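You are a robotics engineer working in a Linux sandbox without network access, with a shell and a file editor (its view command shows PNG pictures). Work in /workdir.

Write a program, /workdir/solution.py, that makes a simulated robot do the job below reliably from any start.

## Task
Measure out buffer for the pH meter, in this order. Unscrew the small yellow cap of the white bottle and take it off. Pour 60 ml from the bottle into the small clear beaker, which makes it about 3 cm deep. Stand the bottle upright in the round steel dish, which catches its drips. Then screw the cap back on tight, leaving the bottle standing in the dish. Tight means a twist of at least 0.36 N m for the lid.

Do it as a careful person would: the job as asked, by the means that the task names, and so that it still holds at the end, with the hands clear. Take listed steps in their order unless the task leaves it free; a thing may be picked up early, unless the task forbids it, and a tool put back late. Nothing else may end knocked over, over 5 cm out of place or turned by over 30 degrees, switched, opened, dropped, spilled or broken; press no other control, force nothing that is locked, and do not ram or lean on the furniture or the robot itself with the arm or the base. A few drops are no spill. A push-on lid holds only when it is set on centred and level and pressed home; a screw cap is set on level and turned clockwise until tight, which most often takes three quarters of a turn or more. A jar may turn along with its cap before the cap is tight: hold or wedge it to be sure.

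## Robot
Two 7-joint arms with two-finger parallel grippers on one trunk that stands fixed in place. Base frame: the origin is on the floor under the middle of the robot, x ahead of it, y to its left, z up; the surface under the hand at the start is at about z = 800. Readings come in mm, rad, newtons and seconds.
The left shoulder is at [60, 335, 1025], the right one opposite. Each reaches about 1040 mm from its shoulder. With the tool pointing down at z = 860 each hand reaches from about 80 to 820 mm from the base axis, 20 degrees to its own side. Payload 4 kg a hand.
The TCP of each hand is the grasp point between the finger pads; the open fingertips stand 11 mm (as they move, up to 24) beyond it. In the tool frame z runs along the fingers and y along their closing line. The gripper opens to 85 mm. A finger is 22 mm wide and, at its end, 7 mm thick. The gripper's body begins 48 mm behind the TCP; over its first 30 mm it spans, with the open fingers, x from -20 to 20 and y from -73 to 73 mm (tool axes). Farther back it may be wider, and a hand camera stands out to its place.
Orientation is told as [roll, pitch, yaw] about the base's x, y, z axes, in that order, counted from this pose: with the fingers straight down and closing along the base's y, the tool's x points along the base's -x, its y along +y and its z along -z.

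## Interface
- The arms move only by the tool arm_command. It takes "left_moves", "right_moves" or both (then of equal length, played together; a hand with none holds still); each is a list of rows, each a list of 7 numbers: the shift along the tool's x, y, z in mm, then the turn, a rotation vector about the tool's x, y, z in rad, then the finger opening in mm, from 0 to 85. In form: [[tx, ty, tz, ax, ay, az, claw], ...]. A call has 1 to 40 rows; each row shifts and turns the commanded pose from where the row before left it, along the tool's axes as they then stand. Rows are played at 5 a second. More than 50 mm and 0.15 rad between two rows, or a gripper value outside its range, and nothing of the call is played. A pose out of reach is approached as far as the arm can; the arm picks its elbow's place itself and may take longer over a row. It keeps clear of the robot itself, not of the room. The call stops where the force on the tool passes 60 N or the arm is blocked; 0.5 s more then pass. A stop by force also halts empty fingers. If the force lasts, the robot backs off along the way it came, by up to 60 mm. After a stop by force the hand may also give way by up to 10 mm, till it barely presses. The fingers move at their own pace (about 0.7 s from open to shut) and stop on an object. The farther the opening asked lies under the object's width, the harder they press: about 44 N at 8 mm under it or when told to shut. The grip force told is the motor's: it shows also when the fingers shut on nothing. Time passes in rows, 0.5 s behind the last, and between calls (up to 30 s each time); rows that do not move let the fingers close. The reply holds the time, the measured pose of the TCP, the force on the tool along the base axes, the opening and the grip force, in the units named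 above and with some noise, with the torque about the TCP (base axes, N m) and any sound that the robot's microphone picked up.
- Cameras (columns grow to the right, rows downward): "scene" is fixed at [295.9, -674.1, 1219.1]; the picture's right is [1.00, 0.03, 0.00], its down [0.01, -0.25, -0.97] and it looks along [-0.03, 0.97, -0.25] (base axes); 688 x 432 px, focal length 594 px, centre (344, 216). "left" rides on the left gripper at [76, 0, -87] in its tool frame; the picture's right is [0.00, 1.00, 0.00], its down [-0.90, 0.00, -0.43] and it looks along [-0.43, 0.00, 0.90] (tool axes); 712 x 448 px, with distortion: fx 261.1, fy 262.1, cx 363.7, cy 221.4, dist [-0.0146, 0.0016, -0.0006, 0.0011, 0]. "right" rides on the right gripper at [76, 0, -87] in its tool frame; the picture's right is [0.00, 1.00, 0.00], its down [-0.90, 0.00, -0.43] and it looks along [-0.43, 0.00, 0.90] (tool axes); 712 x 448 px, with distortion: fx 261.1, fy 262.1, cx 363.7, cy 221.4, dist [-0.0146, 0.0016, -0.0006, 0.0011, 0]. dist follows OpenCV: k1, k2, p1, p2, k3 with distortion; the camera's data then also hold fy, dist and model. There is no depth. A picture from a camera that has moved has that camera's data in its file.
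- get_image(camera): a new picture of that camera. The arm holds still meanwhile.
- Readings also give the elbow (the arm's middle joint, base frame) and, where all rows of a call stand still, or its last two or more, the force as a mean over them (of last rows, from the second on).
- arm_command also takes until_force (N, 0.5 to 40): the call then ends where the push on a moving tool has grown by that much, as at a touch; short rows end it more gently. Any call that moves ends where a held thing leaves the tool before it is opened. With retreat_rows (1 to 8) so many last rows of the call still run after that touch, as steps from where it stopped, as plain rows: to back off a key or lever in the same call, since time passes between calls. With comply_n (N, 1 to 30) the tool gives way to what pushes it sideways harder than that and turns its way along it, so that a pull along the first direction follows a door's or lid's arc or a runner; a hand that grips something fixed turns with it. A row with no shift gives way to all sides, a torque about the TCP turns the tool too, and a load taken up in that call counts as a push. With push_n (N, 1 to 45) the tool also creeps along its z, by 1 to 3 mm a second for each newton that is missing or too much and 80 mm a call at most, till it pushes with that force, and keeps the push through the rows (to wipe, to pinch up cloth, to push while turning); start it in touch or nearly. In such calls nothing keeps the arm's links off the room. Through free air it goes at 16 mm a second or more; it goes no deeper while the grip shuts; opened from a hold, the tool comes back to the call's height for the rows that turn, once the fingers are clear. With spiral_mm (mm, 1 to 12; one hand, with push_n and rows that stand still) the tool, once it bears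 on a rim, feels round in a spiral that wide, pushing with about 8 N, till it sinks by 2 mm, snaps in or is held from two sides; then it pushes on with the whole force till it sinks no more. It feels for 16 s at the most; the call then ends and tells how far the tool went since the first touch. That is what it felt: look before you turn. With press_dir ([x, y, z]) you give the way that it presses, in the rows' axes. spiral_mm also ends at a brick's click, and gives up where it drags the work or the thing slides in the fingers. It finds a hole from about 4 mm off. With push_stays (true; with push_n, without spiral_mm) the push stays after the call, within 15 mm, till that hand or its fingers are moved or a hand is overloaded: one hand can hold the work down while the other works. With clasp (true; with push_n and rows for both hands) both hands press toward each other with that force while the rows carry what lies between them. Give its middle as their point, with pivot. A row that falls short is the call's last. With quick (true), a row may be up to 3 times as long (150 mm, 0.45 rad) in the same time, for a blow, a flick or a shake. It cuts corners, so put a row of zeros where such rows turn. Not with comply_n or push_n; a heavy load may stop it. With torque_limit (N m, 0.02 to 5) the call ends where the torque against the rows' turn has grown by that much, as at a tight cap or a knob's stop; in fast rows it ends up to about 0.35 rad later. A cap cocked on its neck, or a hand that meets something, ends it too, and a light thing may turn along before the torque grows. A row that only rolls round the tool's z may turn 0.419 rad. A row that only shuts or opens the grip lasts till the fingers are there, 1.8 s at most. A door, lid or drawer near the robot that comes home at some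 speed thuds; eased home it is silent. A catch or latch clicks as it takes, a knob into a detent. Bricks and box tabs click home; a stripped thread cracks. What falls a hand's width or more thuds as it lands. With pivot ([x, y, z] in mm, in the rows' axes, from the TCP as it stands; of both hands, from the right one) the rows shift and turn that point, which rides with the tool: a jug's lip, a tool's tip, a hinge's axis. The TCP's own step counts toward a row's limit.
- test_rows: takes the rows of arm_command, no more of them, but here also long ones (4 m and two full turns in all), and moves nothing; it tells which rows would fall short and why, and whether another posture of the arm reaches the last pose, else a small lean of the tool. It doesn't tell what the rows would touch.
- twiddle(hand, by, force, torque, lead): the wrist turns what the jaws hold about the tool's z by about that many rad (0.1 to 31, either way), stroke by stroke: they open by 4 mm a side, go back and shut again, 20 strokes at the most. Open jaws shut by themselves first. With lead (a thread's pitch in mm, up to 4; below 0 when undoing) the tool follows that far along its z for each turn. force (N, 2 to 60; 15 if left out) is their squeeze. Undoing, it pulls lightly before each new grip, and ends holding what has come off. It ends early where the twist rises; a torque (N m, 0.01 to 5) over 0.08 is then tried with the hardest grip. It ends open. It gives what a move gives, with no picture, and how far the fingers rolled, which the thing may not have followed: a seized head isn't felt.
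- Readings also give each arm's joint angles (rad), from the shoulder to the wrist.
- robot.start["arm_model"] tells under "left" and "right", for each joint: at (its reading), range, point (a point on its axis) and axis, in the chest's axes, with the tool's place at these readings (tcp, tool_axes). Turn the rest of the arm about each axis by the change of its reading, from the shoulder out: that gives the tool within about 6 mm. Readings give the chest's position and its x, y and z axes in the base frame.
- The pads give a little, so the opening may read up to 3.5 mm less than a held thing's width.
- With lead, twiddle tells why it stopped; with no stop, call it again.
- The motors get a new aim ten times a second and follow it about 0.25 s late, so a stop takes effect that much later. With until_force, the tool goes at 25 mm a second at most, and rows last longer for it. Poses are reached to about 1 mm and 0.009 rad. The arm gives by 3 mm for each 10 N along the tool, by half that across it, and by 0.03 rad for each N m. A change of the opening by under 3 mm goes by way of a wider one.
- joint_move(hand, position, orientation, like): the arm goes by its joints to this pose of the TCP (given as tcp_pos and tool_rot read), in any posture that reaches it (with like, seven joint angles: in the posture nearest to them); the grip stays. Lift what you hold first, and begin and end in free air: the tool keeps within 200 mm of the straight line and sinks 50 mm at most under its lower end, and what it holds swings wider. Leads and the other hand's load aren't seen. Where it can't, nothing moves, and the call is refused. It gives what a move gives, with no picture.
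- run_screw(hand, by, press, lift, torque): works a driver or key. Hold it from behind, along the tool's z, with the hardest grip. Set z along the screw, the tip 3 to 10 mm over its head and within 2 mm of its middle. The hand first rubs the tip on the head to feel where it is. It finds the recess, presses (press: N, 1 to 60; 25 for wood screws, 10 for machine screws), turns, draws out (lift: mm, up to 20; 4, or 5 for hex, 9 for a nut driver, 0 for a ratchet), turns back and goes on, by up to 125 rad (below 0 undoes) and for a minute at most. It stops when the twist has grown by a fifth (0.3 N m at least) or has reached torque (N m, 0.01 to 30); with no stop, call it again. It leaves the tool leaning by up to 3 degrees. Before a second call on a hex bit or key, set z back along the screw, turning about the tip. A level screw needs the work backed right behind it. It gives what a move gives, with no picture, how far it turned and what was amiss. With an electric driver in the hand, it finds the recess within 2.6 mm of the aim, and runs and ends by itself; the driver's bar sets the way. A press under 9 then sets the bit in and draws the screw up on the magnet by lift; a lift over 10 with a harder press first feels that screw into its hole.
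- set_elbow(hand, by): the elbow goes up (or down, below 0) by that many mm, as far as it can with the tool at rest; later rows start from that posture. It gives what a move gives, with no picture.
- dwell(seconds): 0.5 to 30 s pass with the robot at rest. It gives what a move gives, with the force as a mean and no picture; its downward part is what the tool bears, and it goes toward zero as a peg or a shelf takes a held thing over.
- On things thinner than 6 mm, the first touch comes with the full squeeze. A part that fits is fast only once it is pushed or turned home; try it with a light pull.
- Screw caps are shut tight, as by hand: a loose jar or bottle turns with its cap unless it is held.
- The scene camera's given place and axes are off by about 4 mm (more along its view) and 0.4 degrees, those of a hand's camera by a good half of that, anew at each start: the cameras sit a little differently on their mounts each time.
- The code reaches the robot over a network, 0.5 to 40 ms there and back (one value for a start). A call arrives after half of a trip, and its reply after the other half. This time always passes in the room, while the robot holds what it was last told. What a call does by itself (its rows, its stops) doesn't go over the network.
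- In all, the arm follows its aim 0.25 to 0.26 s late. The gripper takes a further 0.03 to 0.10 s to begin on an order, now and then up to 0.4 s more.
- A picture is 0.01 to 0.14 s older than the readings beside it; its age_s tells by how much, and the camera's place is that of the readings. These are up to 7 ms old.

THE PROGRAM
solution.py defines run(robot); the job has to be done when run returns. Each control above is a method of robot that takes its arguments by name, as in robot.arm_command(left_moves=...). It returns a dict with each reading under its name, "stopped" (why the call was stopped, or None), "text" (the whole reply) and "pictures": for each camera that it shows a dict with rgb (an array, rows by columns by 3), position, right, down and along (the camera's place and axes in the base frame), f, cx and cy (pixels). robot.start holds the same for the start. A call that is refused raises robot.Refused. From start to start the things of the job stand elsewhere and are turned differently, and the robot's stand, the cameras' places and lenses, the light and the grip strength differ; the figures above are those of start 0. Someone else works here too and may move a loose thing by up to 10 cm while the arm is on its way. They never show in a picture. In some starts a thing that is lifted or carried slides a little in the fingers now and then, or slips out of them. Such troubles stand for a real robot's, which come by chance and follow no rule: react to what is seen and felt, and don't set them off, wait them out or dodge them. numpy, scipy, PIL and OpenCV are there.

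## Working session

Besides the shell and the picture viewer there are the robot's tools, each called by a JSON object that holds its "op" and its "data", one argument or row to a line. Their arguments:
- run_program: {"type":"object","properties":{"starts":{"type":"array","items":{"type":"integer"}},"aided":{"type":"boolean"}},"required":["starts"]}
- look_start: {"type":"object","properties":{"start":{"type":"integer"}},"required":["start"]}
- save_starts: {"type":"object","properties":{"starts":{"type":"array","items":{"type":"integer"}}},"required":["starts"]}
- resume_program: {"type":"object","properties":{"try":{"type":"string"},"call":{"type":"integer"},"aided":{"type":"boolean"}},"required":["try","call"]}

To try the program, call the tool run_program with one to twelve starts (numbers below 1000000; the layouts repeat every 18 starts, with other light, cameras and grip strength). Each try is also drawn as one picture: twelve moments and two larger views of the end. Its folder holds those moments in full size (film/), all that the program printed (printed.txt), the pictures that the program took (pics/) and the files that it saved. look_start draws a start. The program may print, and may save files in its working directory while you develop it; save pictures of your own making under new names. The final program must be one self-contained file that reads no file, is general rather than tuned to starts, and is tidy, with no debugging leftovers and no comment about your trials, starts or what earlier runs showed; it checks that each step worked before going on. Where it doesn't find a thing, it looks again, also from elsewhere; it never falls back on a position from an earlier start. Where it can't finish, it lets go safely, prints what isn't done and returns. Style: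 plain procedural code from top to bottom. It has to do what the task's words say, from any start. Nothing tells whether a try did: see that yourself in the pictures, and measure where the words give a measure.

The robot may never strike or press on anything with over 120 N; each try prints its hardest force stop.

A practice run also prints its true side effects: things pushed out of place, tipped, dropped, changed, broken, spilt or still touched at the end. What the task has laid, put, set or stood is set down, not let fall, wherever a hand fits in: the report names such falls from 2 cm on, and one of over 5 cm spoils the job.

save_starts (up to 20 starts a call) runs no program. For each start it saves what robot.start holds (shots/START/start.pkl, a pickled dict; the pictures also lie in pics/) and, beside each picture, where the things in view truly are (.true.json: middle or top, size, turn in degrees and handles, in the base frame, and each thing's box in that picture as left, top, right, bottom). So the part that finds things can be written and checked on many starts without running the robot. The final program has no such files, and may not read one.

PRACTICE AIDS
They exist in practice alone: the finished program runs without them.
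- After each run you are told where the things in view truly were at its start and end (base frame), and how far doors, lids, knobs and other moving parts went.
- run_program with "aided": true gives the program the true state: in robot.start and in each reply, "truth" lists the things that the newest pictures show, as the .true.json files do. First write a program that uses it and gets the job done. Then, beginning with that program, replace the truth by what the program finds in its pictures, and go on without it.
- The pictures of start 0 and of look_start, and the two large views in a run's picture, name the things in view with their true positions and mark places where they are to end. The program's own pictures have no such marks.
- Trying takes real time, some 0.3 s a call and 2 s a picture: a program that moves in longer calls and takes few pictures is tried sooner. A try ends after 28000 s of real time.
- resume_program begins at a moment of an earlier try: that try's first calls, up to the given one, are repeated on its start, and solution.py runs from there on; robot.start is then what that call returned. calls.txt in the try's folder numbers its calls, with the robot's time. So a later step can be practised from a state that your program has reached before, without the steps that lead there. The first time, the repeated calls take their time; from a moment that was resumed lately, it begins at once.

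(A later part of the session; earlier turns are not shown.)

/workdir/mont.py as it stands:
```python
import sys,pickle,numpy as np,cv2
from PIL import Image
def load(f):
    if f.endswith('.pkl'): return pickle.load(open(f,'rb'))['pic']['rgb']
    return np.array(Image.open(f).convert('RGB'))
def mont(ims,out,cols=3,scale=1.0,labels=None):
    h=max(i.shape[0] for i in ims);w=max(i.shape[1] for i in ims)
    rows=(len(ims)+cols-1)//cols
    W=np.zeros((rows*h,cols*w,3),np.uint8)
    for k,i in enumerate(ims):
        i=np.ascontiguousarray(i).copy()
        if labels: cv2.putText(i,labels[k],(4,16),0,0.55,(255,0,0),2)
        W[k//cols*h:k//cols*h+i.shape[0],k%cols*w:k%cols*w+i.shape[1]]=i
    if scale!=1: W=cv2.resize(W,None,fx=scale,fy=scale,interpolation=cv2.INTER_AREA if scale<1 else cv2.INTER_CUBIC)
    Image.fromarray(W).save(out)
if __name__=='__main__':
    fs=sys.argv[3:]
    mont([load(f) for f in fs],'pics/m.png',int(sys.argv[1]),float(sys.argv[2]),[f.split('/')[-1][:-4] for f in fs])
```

{"op": "resume_program", "data": {
  "try": "runs/002_start5",
  "call": 28,
  "aided": true
}}

```text
start 5: the program ran to its end; ended at 393 s after 73 calls; force stops 0; side effects: buffer bottle tipped; buffer bottle is still touched; picture: runs/004_start5/film.png
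truly, at the start (base frame, mm): buffer bottle middle [473.0, 28.0, 894.0], turned 172.0 degrees; beaker middle [497.0, -146.0, 835.0], turned 160.0 degrees; catch dish middle [330.0, 192.0, 823.0], turned -84.0 degrees; lid middle [473.0, 28.0, 983.0], turned 172.0 degrees; brass eyelet middle [600.0, 70.0, 802.0], turned 90.0 degrees; shoulder pad middle [640.0, 223.0, 806.0]; brass eyelet middle [630.0, 25.0, 802.0], turned 90.0 degrees; brass eyelet middle [600.0, -20.0, 802.0], turned 90.0 degrees; shoulder pad middle [640.0, 413.0, 806.0]; leather tab middle [590.0, -130.0, 802.0], turned -90.0 degrees
truly, at the end (base frame, mm): buffer bottle middle [405.0, -170.0, 896.0], turned 122.0 degrees; beaker middle [497.0, -146.0, 835.0], turned 160.0 degrees; catch dish middle [330.0, 192.0, 823.0], turned -84.0 degrees; lid middle [447.0, -3.0, 808.0], turned -128.0 degrees; brass eyelet middle [600.0, -20.0, 802.0], turned 90.0 degrees; brass eyelet middle [600.0, 70.0, 802.0], turned 90.0 degrees; leather tab middle [590.0, -130.0, 802.0], turned -90.0 degrees; brass eyelet middle [630.0, 25.0, 802.0], turned 90.0 degrees; leather tab middle [660.0, -130.0, 802.0], turned -90.0 degrees; tread block middle [630.0, -260.0, 806.0], turned -87.0 degrees; tread block middle [630.0, -350.0, 806.0], turned -95.0 degrees; shoulder pad middle [640.0, 223.0, 806.0]; lot card middle [620.0, -480.0, 801.0], turned -180.0 degrees; hardness tester power switch middle [825.0, -300.0, 1007.0], turned to -7.0 degrees (shut -7.0, open 7.0)
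truly, parts that move: needle detector sense dial turns from 0 (shut) to 60 (open) degrees: 0 at the start, 0 to 0 on the way, 0 at the end; hardness tester power switch turns from -7 (shut) to 7 (open) degrees: -7 at the start, -7 to -7 on the way, -7 at the end
'foot_top_z': [804.0, 971.0]}
move right t=310.1 err [-0.59  -0.79  -0.382] [ 0.001 -0.005  0.006] q [-0.639, 1.346, -0.784, 1.522, -0.384, 1.415, 1.07] F [-0.9, -0.1, -3.9] open 78.4
TH 71
dwell 15 325.6 [0.03, 0.04, -4.6] [0.05, -0.23, 0.0]
{'name': 'beaker', 'centre': [497.0, -146.0, 835.0], 'size': [52.0, 52.0, 70.0], 'yaw': 160.0, 'tilt': 0, 'foot_top_z': [800.0, 870.0]} {'name': 'buffer bottle', 'centre': [406.0, -170.0, 883.0], 'size': [80.0, 80.0, 188.0], 'yaw': 145.0, 'tilt': 70, 'foot_top_z': [803.0, 964.0]}
move right t=326.8 err [0.307 0.116 0.023] [0.001 0.006 0.   ] q [-0.632, 1.351, -0.768, 1.517, -0.401, 1.428, 1.026] F [0.3, -1.3, -4.0] open 78.4
TH 74
dwell 15 342.4 [0.06, -0.06, -4.65] [0.04, -0.18, 0.0]
{'name': 'beaker', 'centre': [497.0, -146.0, 835.0], 'size': [52.0, 52.0, 70.0], 'yaw': 160.0, 'tilt': 0, 'foot_top_z': [800.0, 870.0]} {'name': 'buffer bottle', 'centre': [406.0, -170.0, 884.0], 'size': [80.0, 80.0, 188.0], 'yaw': 139.0, 'tilt': 74, 'foot_top_z': [808.0, 959.0]}
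move right t=343.6 err [-0.413  0.165 -0.668] [ 0.003  0.001 -0.001] q [-0.625, 1.353, -0.756, 1.515, -0.414, 1.44, 0.991] F [-0.2, -0.4, -4.9] open 78.4
TH 77
dwell 15 359.1 [0.08, 0.0, -4.64] [0.05, -0.17, 0.0]
{'name': 'beaker', 'centre': [497.0, -146.0, 835.0], 'size': [52.0, 52.0, 70.0], 'yaw': 160.0, 'tilt': 0, 'foot_top_z': [800.0, 870.0]} {'name': 'buffer bottle', 'centre': [405.0, -170.0, 885.0], 'size': [80.0, 80.0, 188.0], 'yaw': 135.0, 'tilt': 77, 'foot_top_z': [813.0, 957.0]}
move right t=360.3 err [ 0.652 -0.145  0.65 ] [-0.002  0.004  0.   ] q [-0.618, 1.346, -0.745, 1.508, -0.433, 1.459, 0.942] F [1.1, 0.5, -4.2] open 78.4
TH 80
dwell 15 375.9 [-0.06, -0.07, -4.58] [0.04, -0.12, -0.01]
{'name': 'beaker', 'centre': [497.0, -146.0, 835.0], 'size': [52.0, 52.0, 70.0], 'yaw': 160.0, 'tilt': 0, 'foot_top_z': [800.0, 870.0]} {'name': 'buffer bottle', 'centre': [406.0, -170.0, 891.0], 'size': [80.0, 80.0, 188.0], 'yaw': 128.0, 'tilt': 80, 'foot_top_z': [824.0, 958.0]}
move right t=377.0 err [ 0.099 -0.213  0.276] [-0.006  0.    -0.002] q [-0.614, 1.337, -0.735, 1.511, -0.449, 1.47, 0.902] F [0.0, 0.4, -4.6] open 78.4
TH 83
dwell 15 392.6 [0.02, 0.03, -4.03] [0.03, -0.15, 0.02]
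{'name': 'beaker', 'centre': [497.0, -146.0, 835.0], 'size': [52.0, 52.0, 70.0], 'yaw': 160.0, 'tilt': 0, 'foot_top_z': [800.0, 870.0]} {'name': 'buffer bottle', 'centre': [405.0, -170.0, 896.0], 'size': [80.0, 80.0, 188.0], 'yaw': 122.0, 'tilt': 83, 'foot_top_z': [833.0, 959.0]}
```

```bash
cd /workdir; d=runs/004_start5; grep -E "^(dwell|TH|STOP|left_open)" $d/printed.txt | tr '\n' ' '; ls $d/*.pkl | tail -12; python3 mont.py 3 0.75 $d/snap04* $d/*left_59.pkl $d/*left_71b* $d/*left_77b* $d/*left_80.pkl $d/*left_80b* $d/*left_83.pkl $d/*left_83b* $d/*right_83b*
```

```text
dwell 30 127.0 [0.04, 0.0, -4.7] [0.03, 0.0, 0.01] dwell 30 157.5 [0.02, 0.03, -4.67] [-0.01, 0.05, -0.01] left_opening: 39.1 left_opening: 0.0 dwell 30 208.4 [0.05, 0.03, -4.64] [0.04, -0.16, -0.03] TH 53 dwell 15 225.1 [0.0, -0.04, -4.68] [0.0, -0.14, 0.01] TH 56 dwell 15 241.8 [-0.07, 0.06, -4.65] [0.05, -0.17, -0.02] TH 59 dwell 15 258.6 [0.03, 0.02, -4.71] [0.03, -0.16, 0.0] TH 62 dwell 15 275.4 [-0.06, 0.01, -4.66] [0.03, -0.19, 0.0] TH 65 dwell 15 292.1 [-0.02, 0.03, -4.67] [0.03, -0.21, 0.0] TH 68 dwell 15 308.9 [-0.05, 0.0, -4.61] [0.02, -0.18, 0.0] TH 71 dwell 15 325.6 [0.03, 0.04, -4.6] [0.05, -0.23, 0.0] TH 74 dwell 15 342.4 [0.06, -0.06, -4.65] [0.04, -0.18, 0.0] TH 77 dwell 15 359.1 [0.08, 0.0, -4.64] [0.05, -0.17, 0.0] TH 80 dwell 15 375.9 [-0.06, -0.07, -4.58] [0.04, -0.12, -0.01] TH 83 dwell 15 392.6 [0.02, 0.03, -4.03] [0.03, -0.15, 0.02] runs/004_start5/snap28_left_74.pkl
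runs/004_start5/snap29_left_74b.pkl
runs/004_start5/snap30_right_74b.pkl
runs/004_start5/snap31_left_77.pkl
runs/004_start5/snap32_left_77b.pkl
runs/004_start5/snap33_right_77b.pkl
runs/004_start5/snap34_left_80.pkl
runs/004_start5/snap35_left_80b.pkl
runs/004_start5/snap36_right_80b.pkl
runs/004_start5/snap37_left_83.pkl
runs/004_start5/snap38_left_83b.pkl
runs/004_start5/snap39_right_83b.pkl
```

View /workdir/pics/m.png

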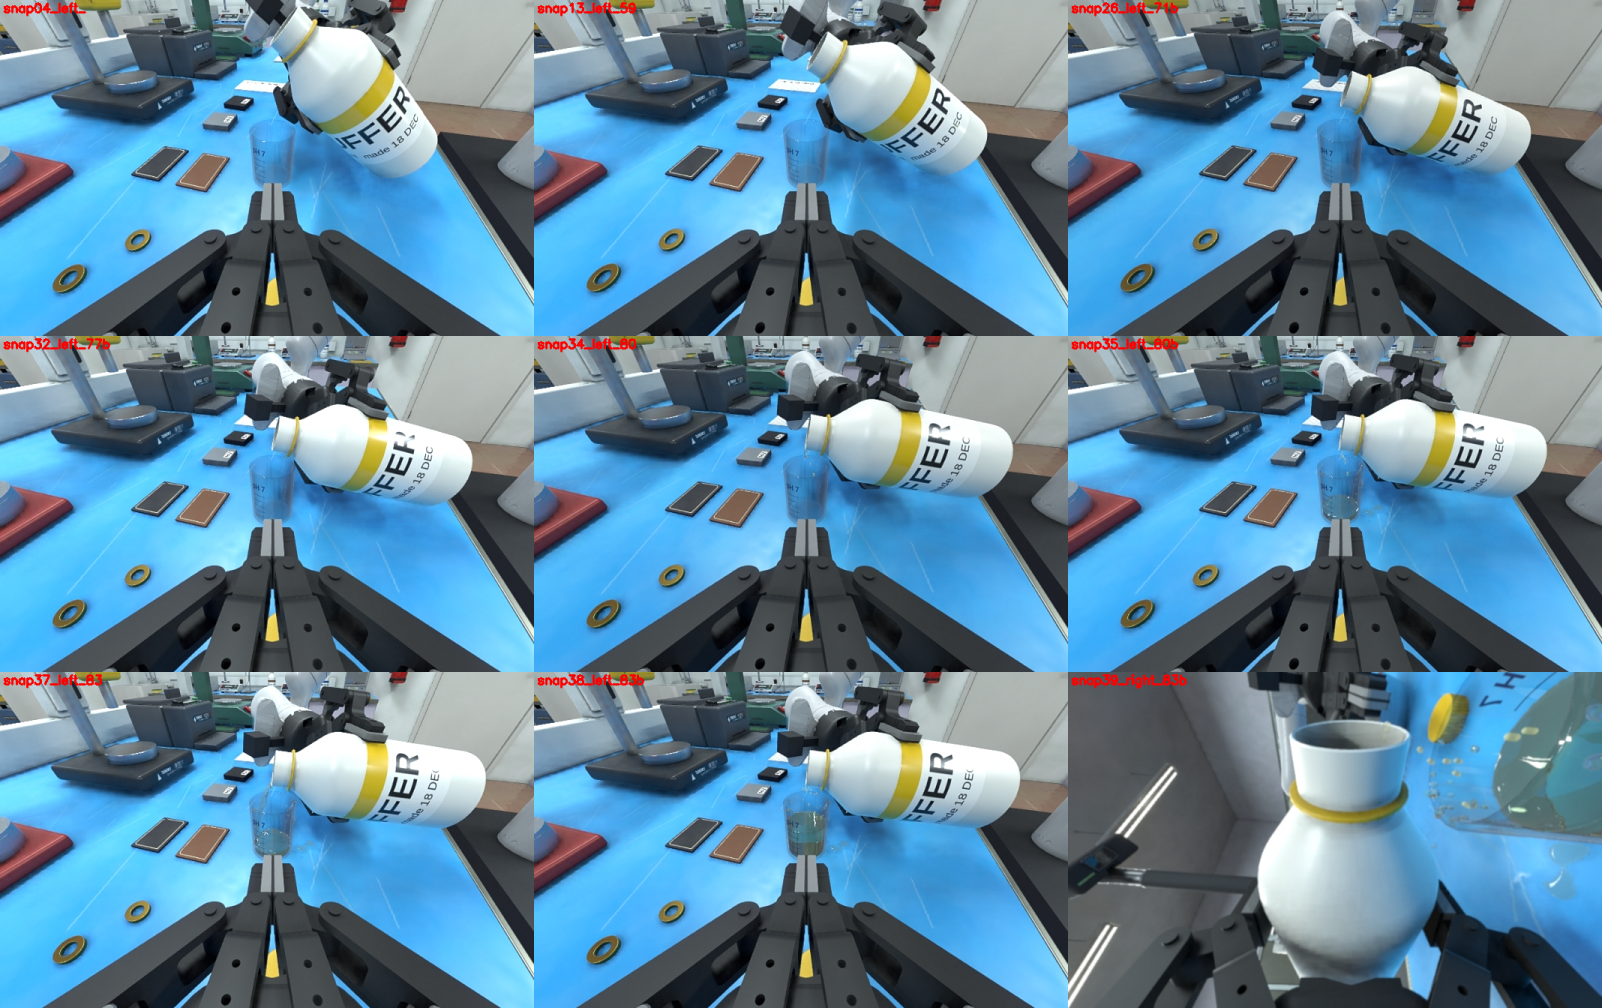

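```bash
cd /workdir; d=runs/004_start5; python3 - <<'E'
from mont import *
d='runs/004_start5/'
ims=[cv2.resize(load(d+f)[130:260,310:440],None,fx=4,fy=4,interpolation=cv2.INTER_CUBIC) for f in ['snap35_left_80b.pkl','snap37_left_83.pkl','snap38_left_83b.pkl']]
ims+=[cv2.resize(load(d+f)[0:320,392:712],(520,520),interpolation=cv2.INTER_CUBIC) for f in ['snap33_right_77b.pkl','snap36_right_80b.pkl','snap39_right_83b.pkl']]
mont(ims,'pics/m.png',3)
E
sed -n 25,50p $d/printed.txt | grep -v -E "right_|chest"
```

```text
right joints allow a turn about the tool's z of: [5.061, -2.967]
t: 176.7
left_tcp_pos: [462.9, -20.5, 1009.6]
left_tool_rot: [0.01, 1.307, 1.843]
left_ft_force: [0.1, 1.0, 0.8]
left_moment: [0.02, 0.01, 0.03]
left_opening: 0.0
left_grip_force: 45.4
left_joint angles: [2.456, -1.159, 1.73, 2.258, 0.298, -0.209, 0.976]
left_elbow: [366.3, 566.1, 1197.9]
heard: thud
stopped (left hand): the held thing left the tool; the commanded pose is now the measured one
move left t=177.8 err [-0.654 -0.47  -0.7  ] [-0.003  0.001  0.001] q [2.52, -1.45, 1.976, 2.262, 0.49, -0.349, 1.14] F [0.1, 0.2, 0.2] open 0.0
dwell 30 208.4 [0.05, 0.03, -4.64] [0.04, -0.16, -0.03]
```

View /workdir/pics/m.png

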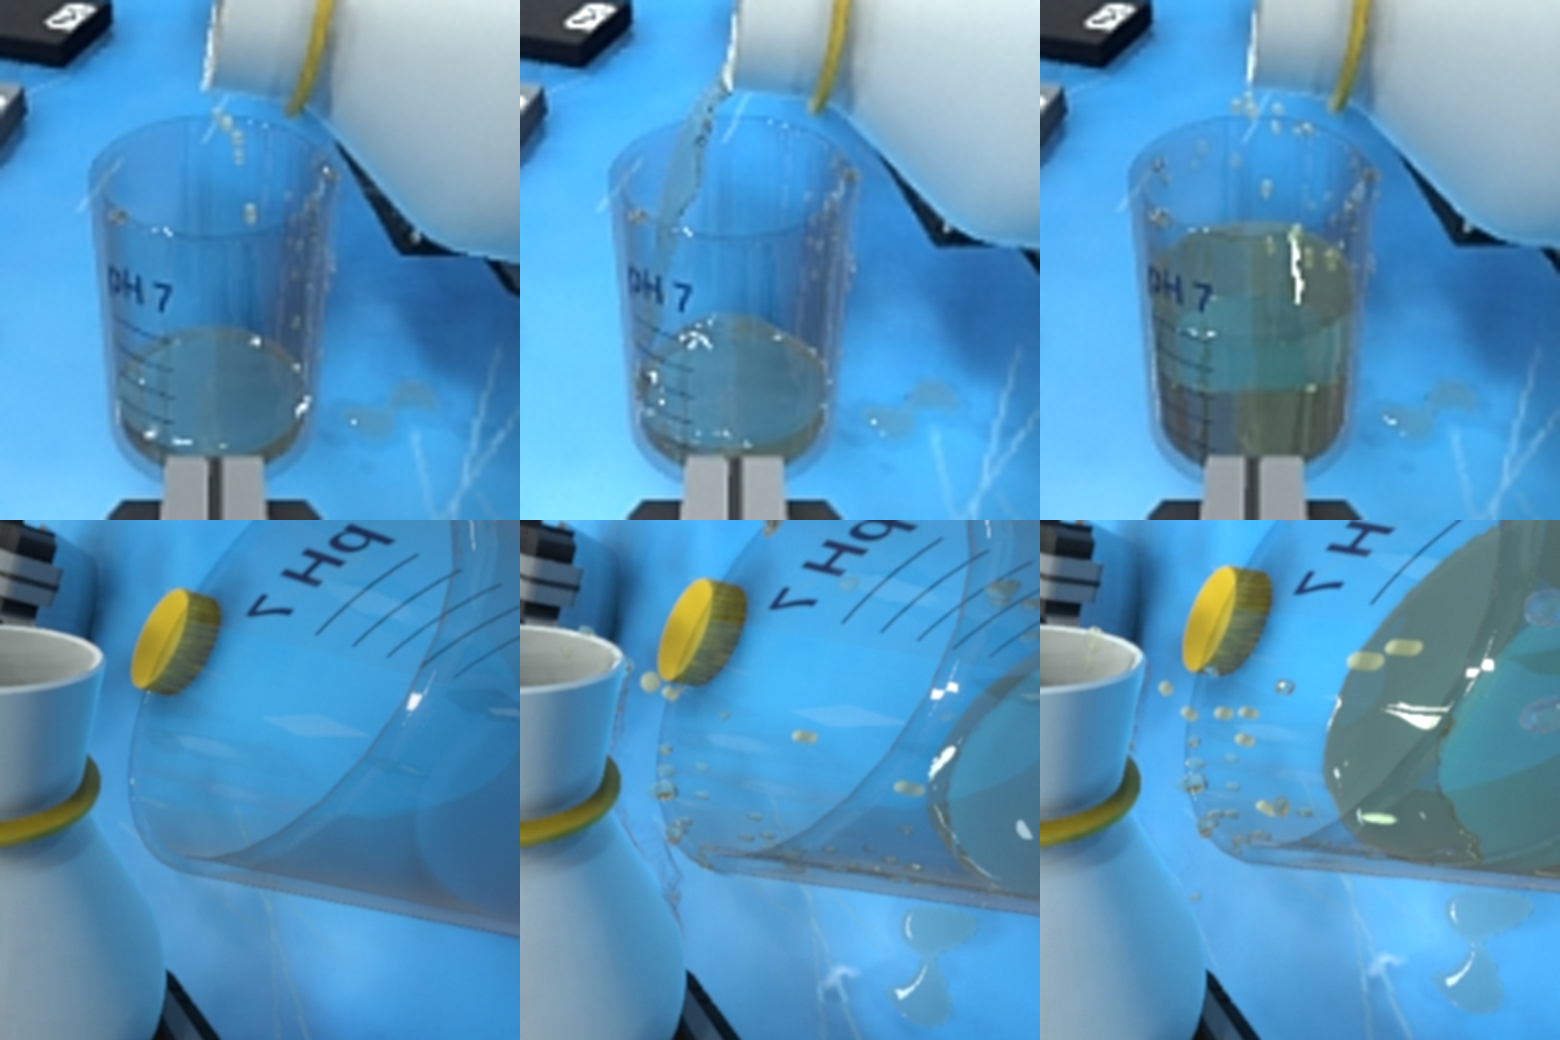

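```bash
cd /workdir; cat > dev/vis0.py <<'E'
import numpy as np, cv2, pickle, json
from scipy.ndimage import map_coordinates
from scipy.spatial.transform import Rotation as Rot
R0=np.diag([-1.,1,-1])
def project(pic, pts):
    d = np.asarray(pts, float) - pic['position']
    z = np.maximum(d @ pic['along'], 1e-3)
    x, y = np.clip(d @ pic['right'] / z, -2, 2), np.clip(d @ pic['down'] / z, -2, 2)
    k1, k2, p1, p2, k3 = pic.get('dist', np.zeros(5))
    r2 = x * x + y * y
    s = 1 + r2 * (k1 + r2 * (k2 + r2 * k3))
    u = x * s + 2 * p1 * x * y + p2 * (r2 + 2 * x * x)
    v = y * s + p1 * (r2 + 2 * y * y) + 2 * p2 * x * y
    return np.stack([pic['f'] * u + pic['cx'] - 0.5, pic.get('fy', pic['f']) * v + pic['cy'] - 0.5], -1)
def start(i):
    s=pickle.load(open(f'/workdir/shots/{i}/start.pkl','rb'))
    th={}
    for c in ['scene','left','right']:
        for t in json.load(open(f'/workdir/shots/{i}/pics/000_{c}.true.json'))['things']:
            th.setdefault(t['name'],t)
    return s,th
def spose(s,h): return np.array(s[h+'_tcp_pos'],float),Rot.from_euler('xyz',s[h+'_tool_rot']).as_matrix()@R0
E
python3 - <<'E'
import sys;sys.path.insert(0,'dev')
from vis0 import *
from mont import mont
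ims=[]
for i,h in [(0,'left'),(2,'right'),(3,'left'),(13,'right'),(16,'left'),(12,'left')]:
    s,th=start(i);pic=s['pictures'][h];p,R=spose(s,h)
    print(R.T@(pic['position']-p))
    K=4;im=cv2.resize(pic['rgb'][245:335,200:530],None,fx=K,fy=K,interpolation=cv2.INTER_CUBIC)
    im=(255*(im/255.)**0.6).astype(np.uint8)
    for sg in(-1,1):
        for x in(-11,11):
            for y in (42.6,49.6):
                for z in (11,-10,-26):
                    u=(project(pic,p+R@[x,sg*y,z])-[200,245]+.5)*K
                    cv2.circle(im,tuple(np.int32(u)),2,(255,0,0),-1)
    ims.append(im)
mont(ims,'pics/m.png',1,0.8)
E
```

```text
[ 75.5   0.4 -87. ]
[ 76.6  -0.6 -86.1]
[ 75.9  -0.5 -87. ]
[ 76.2   1.6 -85.9]
[ 75.5  -0.1 -87. ]
[ 76.1000478   -0.12219989 -87.19993   ]
```

View /workdir/pics/m.png

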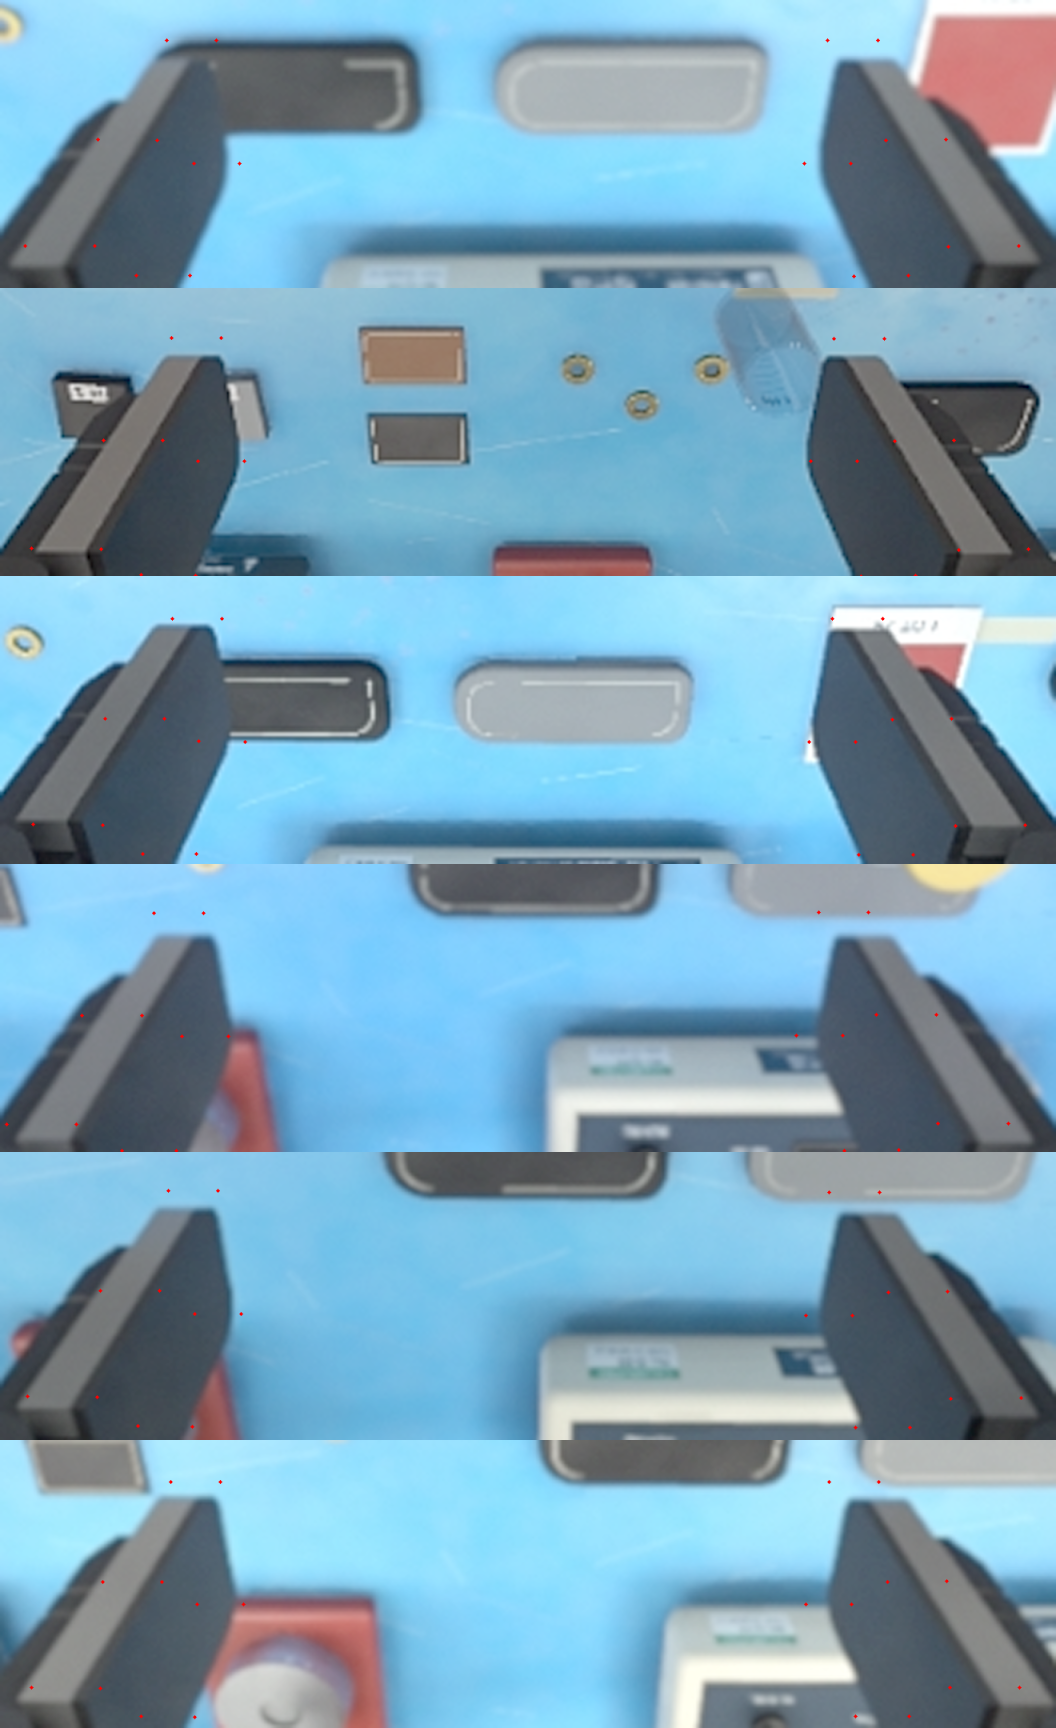

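```bash
cd /workdir; cat >> dev/vis0.py <<'E'
def sample(field, uv):
    return map_coordinates(field, [uv[..., 1], uv[..., 0]], order=1, cval=np.nan)
def rings(*profile):
    a = np.linspace(0, 2 * np.pi, 48, endpoint=False)
    return np.vstack([np.column_stack([r * np.cos(a), r * np.sin(a), np.full_like(a, z)]) for r, z in profile])
def outline(pic, pts, count):
    uv = project(pic, pts)
    a = cv2.convexHull(uv.astype(np.float32), returnPoints=False)[:, 0]
    b = np.roll(a, -1)
    length = np.linalg.norm(uv[b] - uv[a], axis=1) + 1e-9
    ends = np.cumsum(length)
    at = (np.arange(count) + 0.5) * ends[-1] / count
    k = np.searchsorted(ends, at)
    share = 1 - (ends[k] - at) / length[k]
    mix = np.zeros((count, len(pts)))
    mix[np.arange(count), a[k]] += 1 - share
    mix[np.arange(count), b[k]] += share
    along = (uv[b[k]] - uv[a[k]]) / length[k, None]
    return mix, np.column_stack([along[:, 1], -along[:, 0]])
def fit_outline(views, shape, guess, reaches, contrast, prior=None, dbg=None):
    guess = np.array(guess, float)
    x = guess.copy()
    pull = np.diag(1 / np.array(prior if prior is not None else [100.] * len(x), float))
    for reach in reaches:
        offsets = np.arange(-reach - 1.5, reach + 1.75, 0.5)
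        slopes, gaps, found, seen = [], [], [], 0
        for pic, field in views:
            for part, pts in enumerate(shape(x, pic)):
                mix, normal = outline(pic, pts, 96)
                uv = project(pic, mix @ pts)
                line = sample(field, uv[:, None] + offsets[:, None] * normal[:, None])
                drop = line[:, :-6] - line[:, 6:]
                inside = np.isfinite(drop).all(1)
                drop = np.nan_to_num(drop)
                k = np.clip(drop.argmax(1), 1, drop.shape[1] - 2)
                before, peak, after = (drop[np.arange(len(k)), k + i] for i in (-1, 0, 1))
                gap = offsets[k + 3] + 0.25 * (before - after) / np.minimum(before - 2 * peak + after, -1e-6)
                good = inside & (peak > contrast) & (peak >= np.maximum(before, after))
                moved = [project(pic, mix @ shape(x + 0.01 * e, pic)[part]) for e in np.eye(len(x))]
                slopes.append(np.stack([((m - uv) * normal).sum(1) * 100 for m in moved], 1)[good])
                gaps.append(gap[good])
                seen += inside.sum()
                if dbg is not None and reach==reaches[-1]: dbg.append((pic,uv,(uv+gap[:,None]*normal)[good]))
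        slope, gap = np.vstack(slopes), np.concatenate(gaps)
        step = np.zeros(len(x))
        for scale in np.geomspace(reach, 0.7, 8):
            weight = 1 / (1 + ((gap - slope @ step) / scale) ** 2)
            step = np.linalg.lstsq(np.vstack([slope * weight[:, None], pull]), np.r_[gap * weight, pull @ (guess - x)], rcond=None)[0]
        x += step
    return x, (np.abs(gap - slope @ step) < 1).sum() / max(seen, 48)
def smooth(f,s=0.7): return cv2.GaussianBlur(f.astype(np.float32),(0,0),s)
def showfit(dbg,K=4,pad=12,size=400):
    out=[]
    for pic,uv,e in dbg:
        c=uv.mean(0);h=max(np.ptp(uv,axis=0))/2+pad;k=size/(2*h)
        M=np.array([[k,0,size/2-k*c[0]],[0,k,size/2-k*c[1]]])
        im=cv2.warpAffine(pic['rgb'],M,(size,size),flags=cv2.INTER_CUBIC)
        for u in uv: cv2.circle(im,tuple(np.int32(np.round(u*k+M[:,2]))),1,(255,0,0),-1)
        for u in e: cv2.circle(im,tuple(np.int32(np.round(u*k+M[:,2]))),1,(0,255,0),-1)
        out.append(im)
    return out
E
cat > dev/t_fing.py <<'E'
import sys;sys.path.insert(0,'dev');sys.path.insert(0,'.')
from vis0 import *
from mont import mont
np.set_printoptions(precision=2,suppress=True,linewidth=170)
def fingers(tip,yi,yo,w):
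    return [np.array([[x,s*y,z] for x in(-w,w) for y in(yi,yo) for z in(tip,tip-10)]) for s in(-1,1)]
res=[];ims=[]
for i in range(18):
  for h in('left','right'):
    s,th=start(i);pic=s['pictures'][h];p,R=spose(s,h)
    f=-smooth(pic['rgb'][...,2])
    dbg=[]
    x,sup=fit_outline([(pic,f)],lambda x,pic:[p+(b+x[:3])@R.T for b in fingers(8.3,42.6,49.8+x[3],11+x[4])],[0,0,0,0,0],[9,4,2,2],25,prior=[3,3,3,1,1],dbg=dbg)
    cam=R.T@(pic['position']-p)
    print(i,h,x,round(sup,2),'given',cam,'corrected',cam-x[:3],'axes',R.T@pic['along'],s[h+'_opening'])
    res.append(np.r_[x,cam,cam-x[:3]])
    if i in(0,2,13,16) : ims+=showfit(dbg,size=300)
print(np.mean(res,0),np.std(res,0),sep='\n')
mont(ims,'pics/m.png',4)
E
python3 dev/t_fing.py
```

```text
0 left [ 0.63  0.19 -0.96  0.7  -1.36] 0.45 given [ 75.5   0.4 -87. ] corrected [ 74.87   0.21 -86.04] axes [-0.43 -0.    0.9 ] 85.1
0 right [ 1.52 -0.58  5.67  0.7  -0.01] 0.28 given [ 76.6  -0.9 -85.6] corrected [ 75.08  -0.32 -91.27] axes [-0.43 -0.    0.9 ] 85.2
1 left [-1.68 -1.5   5.06  0.73 -1.31] 0.54 given [ 75.6  -0.3 -86.7] corrected [ 77.28   1.2  -91.76] axes [-0.43 -0.    0.9 ] 85.2
1 right [ 0.38 -2.38  0.86  1.04 -1.24] 0.54 given [ 77.3    0.89 -86.1 ] corrected [ 76.92   3.27 -86.96] axes [-0.43 -0.    0.9 ] 85.2
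2 left [-1.15 -0.95  5.08  0.97 -1.16] 0.58 given [ 75.4    0.35 -87.2 ] corrected [ 76.55   1.3  -92.28] axes [-0.43 -0.    0.9 ] 85.3
2 right [-2.25 -0.65  3.5   0.93 -1.24] 0.59 given [ 76.6  -0.6 -86.1] corrected [ 78.85   0.05 -89.6 ] axes [-0.43  0.    0.9 ] 85.3
3 left [ 1.02 -0.96  0.99  0.76 -1.11] 0.49 given [ 75.9  -0.5 -87. ] corrected [ 74.88   0.46 -87.99] axes [-0.43  0.    0.9 ] 85.2
3 right [ 0.37 -0.78  1.1   1.3  -1.15] 0.36 given [ 75.9    1.27 -85.7 ] corrected [ 75.53   2.05 -86.8 ] axes [-0.43 -0.    0.9 ] 85.2
4 left [ 1.16 -0.2  -1.08  0.3  -0.8 ] 0.39 given [ 75.7   0.5 -87.2] corrected [ 74.54   0.7  -86.12] axes [-0.43 -0.    0.9 ] 85.2
4 right [-1.34 -1.54  3.47  0.9  -1.22] 0.53 given [ 75.2  -1.5 -85.9] corrected [ 76.54   0.04 -89.37] axes [-0.43  0.    0.9 ] 85.2
5 left [ 1.49 -0.4   0.56  1.13 -1.28] 0.54 given [ 75.7  -0.4 -86.9] corrected [ 74.21   0.   -87.46] axes [-0.43  0.    0.9 ] 85.3
5 right [-2.98  2.27  1.87 -0.68  0.64] 0.28 given [ 76.    1.3 -86.3] corrected [ 78.98  -0.97 -88.17] axes [-0.43  0.    0.9 ] 85.2
6 left [-0.06  1.58 -0.26  0.68  2.72] 0.27 given [ 75.7  -0.4 -87. ] corrected [ 75.76  -1.98 -86.74] axes [-0.43  0.    0.9 ] 85.0
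6 right [-3.83 -0.08  8.19  1.06 -1.21] 0.51 given [ 76.4   1.8 -85.9] corrected [ 80.23   1.88 -94.09] axes [-0.43  0.    0.9 ] 85.4
7 left [-0.93 -1.61  3.87  1.03 -1.36] 0.59 given [ 75.5  -0.3 -86.9] corrected [ 76.43   1.31 -90.77] axes [-0.43  0.    0.9 ] 85.4
7 right [ 0.45  1.05  3.15  0.96 -1.17] 0.52 given [ 77.    1.4 -86. ] corrected [ 76.55   0.35 -89.15] axes [-0.43  0.    0.9 ] 85.4
8 left [ 0.05  0.67 -1.6  -0.59 -0.43] 0.45 given [ 75.5  -0.2 -87.4] corrected [ 75.45  -0.87 -85.8 ] axes [-0.43  0.    0.9 ] 85.3
8 right [ 1.48 -1.63  1.42  0.76 -1.36] 0.48 given [ 77.1  -0.8 -86.1] corrected [ 75.62   0.83 -87.52] axes [-0.43  0.    0.9 ] 85.2
9 left [-1.33  0.65  1.61  0.86 -1.17] 0.51 given [ 75.6   0.2 -87. ] corrected [ 76.93  -0.45 -88.61] axes [-0.43  0.    0.9 ] 85.5
9 right [-0.23  0.2   4.73  1.87 -0.92] 0.29 given [ 76.6  -1.  -86. ] corrected [ 76.83  -1.2  -90.73] axes [-0.43  0.    0.9 ] 85.1
10 left [-1.28 -0.46  3.56  0.97 -1.28] 0.57 given [ 76.03   0.45 -87.05] corrected [ 77.3    0.91 -90.62] axes [-0.43 -0.    0.9 ] 85.3
10 right [-0.48 -1.38  1.87  0.98 -1.39] 0.56 given [ 74.6  -0.5 -86.1] corrected [ 75.08   0.88 -87.97] axes [-0.43  0.    0.9 ] 85.2
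11 left [ 1.21  0.84  1.78  0.97 -1.33] 0.54 given [ 75.71   0.38 -86.98] corrected [ 74.5   -0.47 -88.76] axes [-0.43  0.    0.9 ] 85.4
11 right [ 2.01  0.5  -1.74  1.16 -1.18] 0.59 given [ 74.7  -1.4 -86. ] corrected [ 72.69  -1.9  -84.26] axes [-0.43  0.    0.9 ] 85.2
12 left [ 1.36  1.06 -1.42  0.91 -1.22] 0.53 given [ 76.1   -0.12 -87.2 ] corrected [ 74.75  -1.18 -85.78] axes [-0.43  0.    0.9 ] 85.1
12 right [-3.84 -0.63  5.69  0.13  0.58] 0.22 given [ 74.   -0.5 -85.3] corrected [ 77.84   0.13 -90.99] axes [-0.43  0.    0.9 ] 85.2
13 left [-2.57  0.5   3.81  0.83 -1.3 ] 0.58 given [ 75.6  -0.5 -86.9] corrected [ 78.17  -1.   -90.71] axes [-0.43  0.    0.9 ] 85.4
13 right [-1.27  1.86  0.64  0.91 -1.13] 0.5 given [ 76.2   1.6 -85.9] corrected [ 77.47  -0.26 -86.54] axes [-0.43  0.    0.9 ] 85.3
14 left [-1.16 -0.06  3.7   0.99 -1.07] 0.46 given [ 76.1   0.3 -87. ] corrected [ 77.26   0.36 -90.7 ] axes [-0.43 -0.    0.9 ] 85.4
14 right [-5.3   0.26  5.78  0.69  2.51] 0.23 given [ 74.   -1.1 -86. ] corrected [ 79.3   -1.36 -91.78] axes [-0.43 -0.    0.9 ] 85.1
15 left [-1.09 -0.36  4.68  0.27 -0.79] 0.45 given [ 75.6  -0.2 -87.1] corrected [ 76.69   0.16 -91.78] axes [-0.43  0.    0.9 ] 85.3
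15 right [ 1.87 -0.71  4.91  2.03 -0.96] 0.3 given [ 76.33  -1.3  -86.15] corrected [ 74.45  -0.59 -91.06] axes [-0.43  0.    0.9 ] 85.0
16 left [-0.1   0.41 -0.18  0.8  -0.93] 0.48 given [ 75.5  -0.1 -87. ] corrected [ 75.6   -0.51 -86.82] axes [-0.43  0.    0.9 ] 85.4
16 right [ 2.46  1.28  1.45  0.9  -1.34] 0.59 given [ 77.7   -0.04 -86.  ] corrected [ 75.24  -1.33 -87.45] axes [-0.43  0.    0.9 ] 85.0
17 left [-0.56 -0.73  0.84  0.9  -1.22] 0.57 given [ 76.   -0.2 -87.2] corrected [ 76.56   0.53 -88.04] axes [-0.43 -0.    0.9 ] 85.3
17 right [-3.21 -1.92  2.39  0.89 -1.43] 0.54 given [ 74.53  -0.3  -86.15] corrected [ 77.74   1.62 -88.54] axes [-0.43  0.    0.9 ] 85.2
[ -0.53  -0.17   2.36   0.83  -0.82  75.82  -0.06 -86.5   76.35   0.11 -88.86]
[1.83 1.09 2.42 0.49 0.96 0.81 0.82 0.57 1.6  1.14 2.26]
```

View /workdir/pics/m.png

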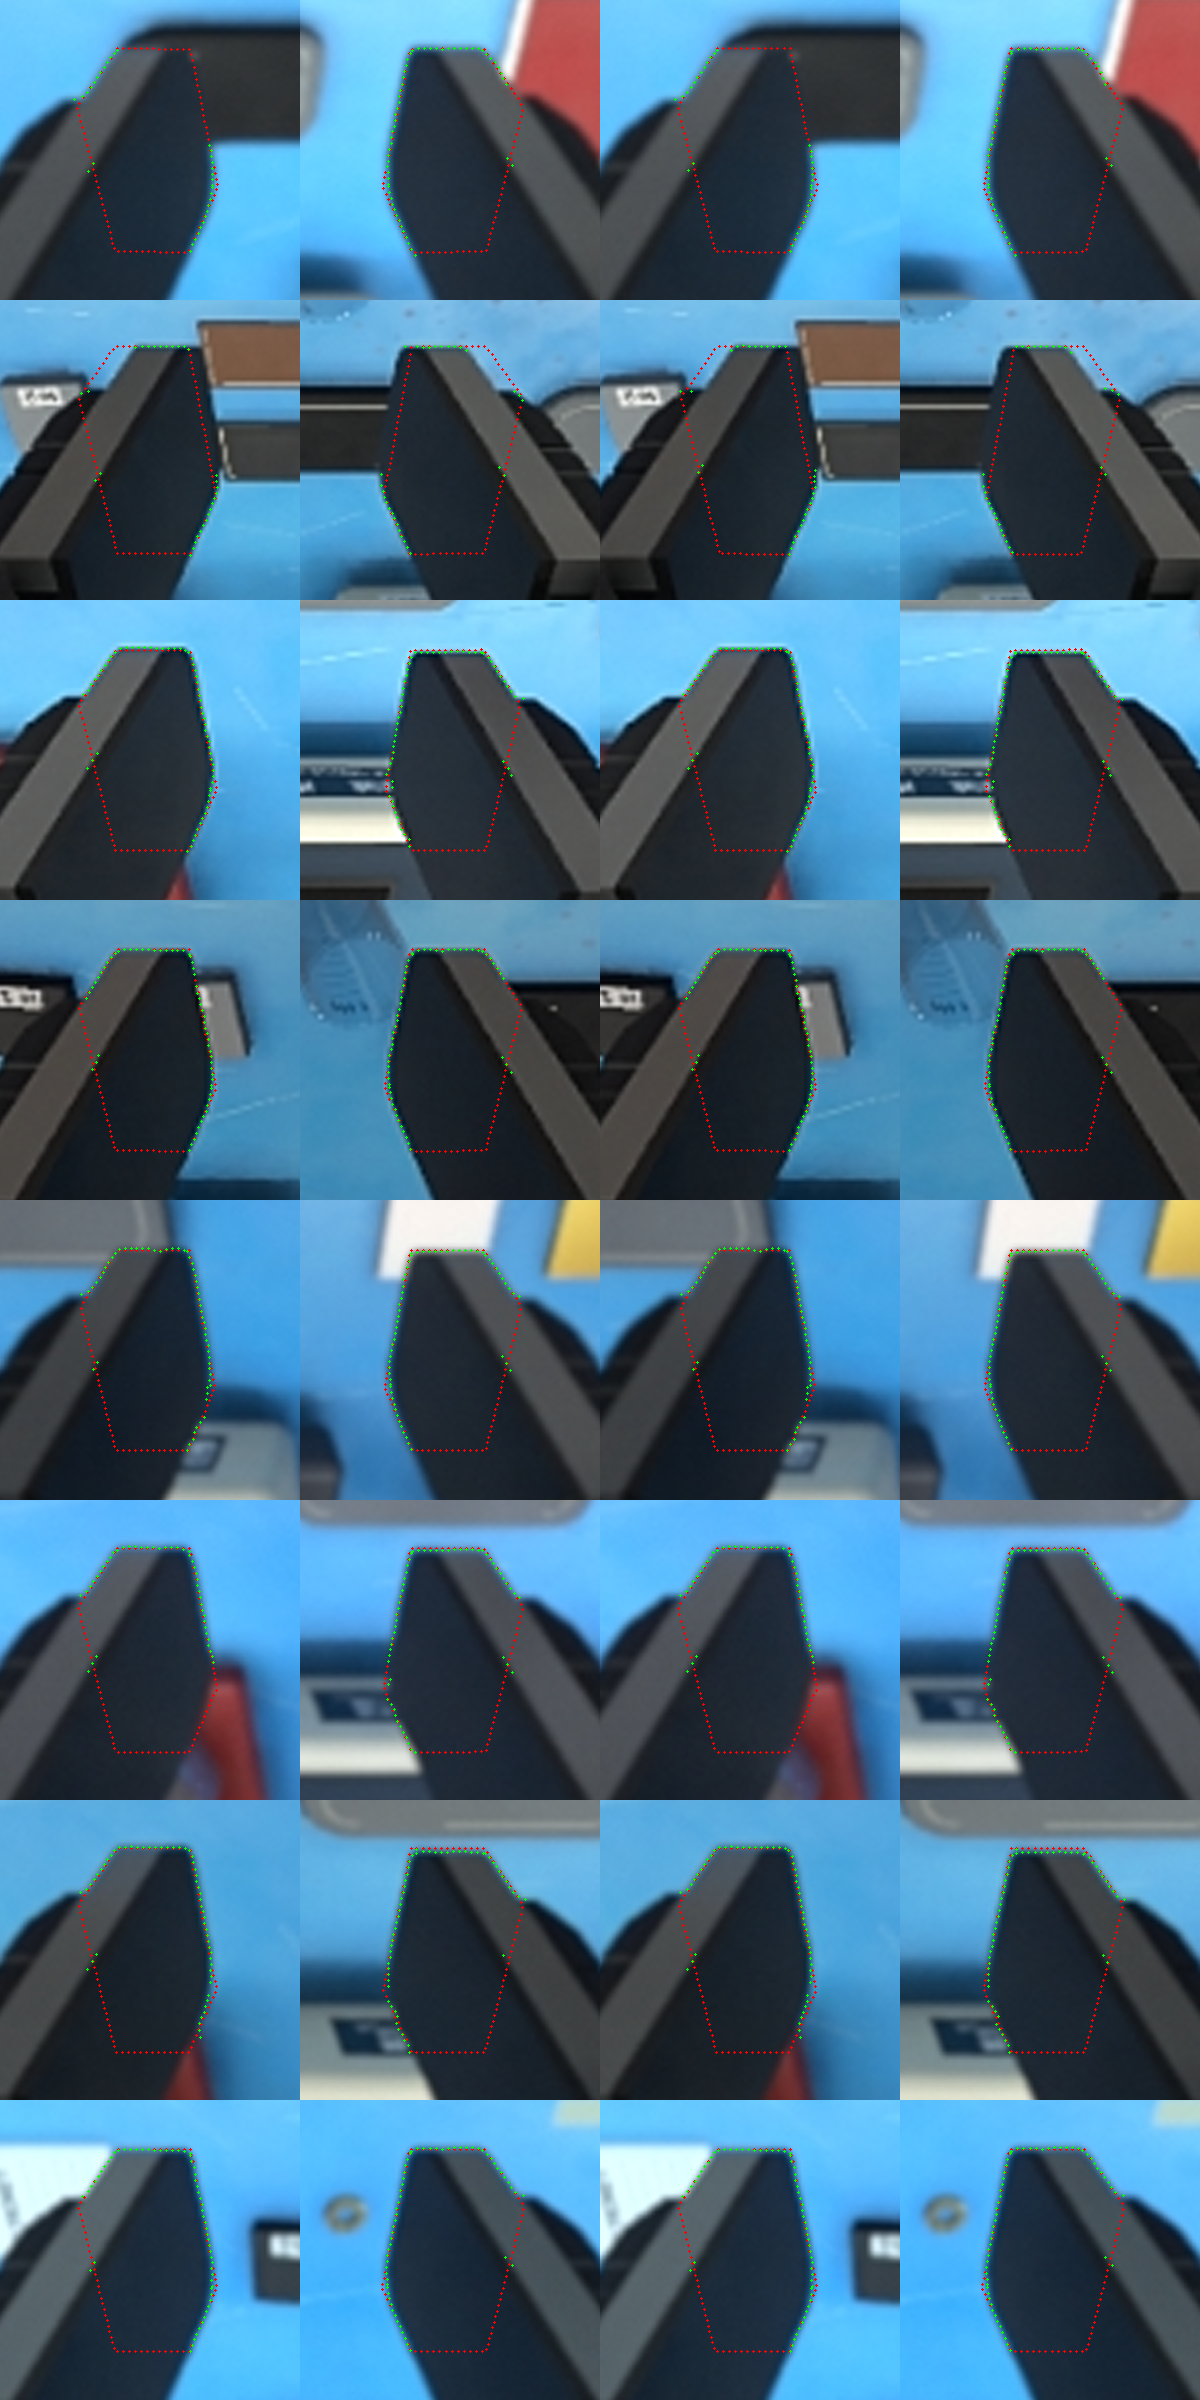

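```bash
cd /workdir; cat > dev/t_det.py <<'E'
import sys,time;sys.path.insert(0,'dev');sys.path.insert(0,'.')
from vis0 import *
from mont import mont
np.set_printoptions(precision=2,suppress=True,linewidth=170)
def pick(field,uv):
    u,v=np.rint(uv[...,0]).astype(int),np.rint(uv[...,1]).astype(int)
    ok=(u>=0)&(v>=0)&(u<field.shape[1])&(v<field.shape[0])
    return np.where(ok,field[np.clip(v,0,field.shape[0]-1),np.clip(u,0,field.shape[1]-1)],np.nan)
def glass(pic,mode):
    r,g,b=np.moveaxis(smooth(pic['rgb'],0.8),2,0)
    blue=(b>r*1.15+8)&(b>70)
    f={0:b,1:b+g-r,2:b-0.5*r,3:b+g,4:b-r}[mode]
    return np.where(blue,np.log(np.maximum(f,5)),np.nan)
def beaker_score(pic,grid,mode):
    f=glass(pic,mode)
    to=pic['position'][:2]-grid;al=np.arctan2(to[:,1],to[:,0])
    be=np.r_[np.linspace(90,270,11),np.linspace(-70,70,8),[90]*4,[-90]*4];z=np.r_[[70]*11,[0]*8,[5,21,37,53]*2]+800.
    a=al[:,None]+np.radians(be)
    v=[pick(f,project(pic,np.stack([grid[:,:1]+r*np.cos(a),grid[:,1:]+r*np.sin(a),z+0*a],-1))) for r in(21,31)]
    d=np.clip(v[1]-v[0],-0.12,0.12)/0.12
    return np.nan_to_num(d).mean(1)
X,Y=np.meshgrid(np.arange(270,680,5.),np.arange(-600,600,5.),indexing='ij');grid=np.column_stack([X.ravel(),Y.ravel()])
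for mode in range(5):
  out=[]
  for i in range(18):
    s,th=start(i);t=np.array(th['beaker']['centre'][:2]);near=np.linalg.norm(grid-t,axis=1)
    sc=[beaker_score(s['pictures'][c],grid,mode) for c in('left','right')]
    out.append([v for a in (sc[0],sc[1],(sc[0]+sc[1])/2) for v in (a[near<12].max(),a[near>45].max())])
  out=np.array(out);print(mode,out.mean(0),(out[:,::2]-out[:,1::2]).min(0))
  if mode in(1,2):print(out.T)
E
time python3 dev/t_det.py
```

```text
0 [0.74 0.56 0.86 0.53 0.78 0.45] [-0.08  0.04  0.15]
1 [0.76 0.58 0.87 0.56 0.8  0.48] [-0.09 -0.    0.07]
[[0.83 0.76 0.6  0.75 0.88 0.81 0.56 0.82 0.69 0.67 0.65 0.81 0.77 0.67 0.86 0.78 0.97 0.9 ]
 [0.51 0.65 0.51 0.64 0.66 0.6  0.64 0.53 0.61 0.67 0.52 0.53 0.46 0.6  0.63 0.58 0.49 0.58]
 [0.97 0.73 0.56 0.91 0.96 0.8  1.   0.99 0.7  0.7  0.89 0.95 0.92 1.   0.91 0.74 0.96 1.  ]
 [0.61 0.55 0.56 0.52 0.61 0.58 0.64 0.59 0.55 0.5  0.42 0.57 0.5  0.58 0.52 0.54 0.76 0.55]
 [0.85 0.73 0.58 0.83 0.92 0.73 0.76 0.9  0.57 0.69 0.74 0.83 0.85 0.83 0.89 0.76 0.95 0.95]
 [0.5  0.52 0.38 0.4  0.54 0.54 0.56 0.53 0.5  0.42 0.41 0.45 0.39 0.47 0.52 0.5  0.49 0.52]]
2 [0.71 0.59 0.83 0.58 0.74 0.49] [-0.08 -0.05  0.  ]
[[0.7  0.73 0.57 0.58 0.84 0.69 0.56 0.72 0.66 0.65 0.64 0.8  0.62 0.67 0.8  0.74 0.96 0.86]
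 [0.5  0.67 0.55 0.64 0.68 0.62 0.63 0.54 0.62 0.68 0.56 0.61 0.44 0.59 0.67 0.58 0.5  0.6 ]
 [0.94 0.73 0.53 0.7  0.95 0.8  1.   0.94 0.65 0.7  0.89 0.95 0.76 1.   0.82 0.74 0.9  0.9 ]
 [0.6  0.57 0.58 0.55 0.61 0.61 0.63 0.61 0.61 0.5  0.55 0.58 0.48 0.58 0.53 0.54 0.75 0.54]
 [0.77 0.72 0.54 0.64 0.88 0.64 0.76 0.83 0.52 0.68 0.74 0.83 0.68 0.83 0.81 0.74 0.9  0.88]
 [0.5  0.54 0.43 0.43 0.56 0.57 0.54 0.53 0.52 0.45 0.43 0.47 0.39 0.48 0.53 0.51 0.48 0.51]]
3 [0.78 0.56 0.88 0.53 0.81 0.44] [-0.08  0.09  0.2 ]
4 [0.63 0.67 0.76 0.66 0.66 0.54] [-0.25 -0.27 -0.21]
real	0m59.889s
user	0m48.016s
sys	0m11.897s
```

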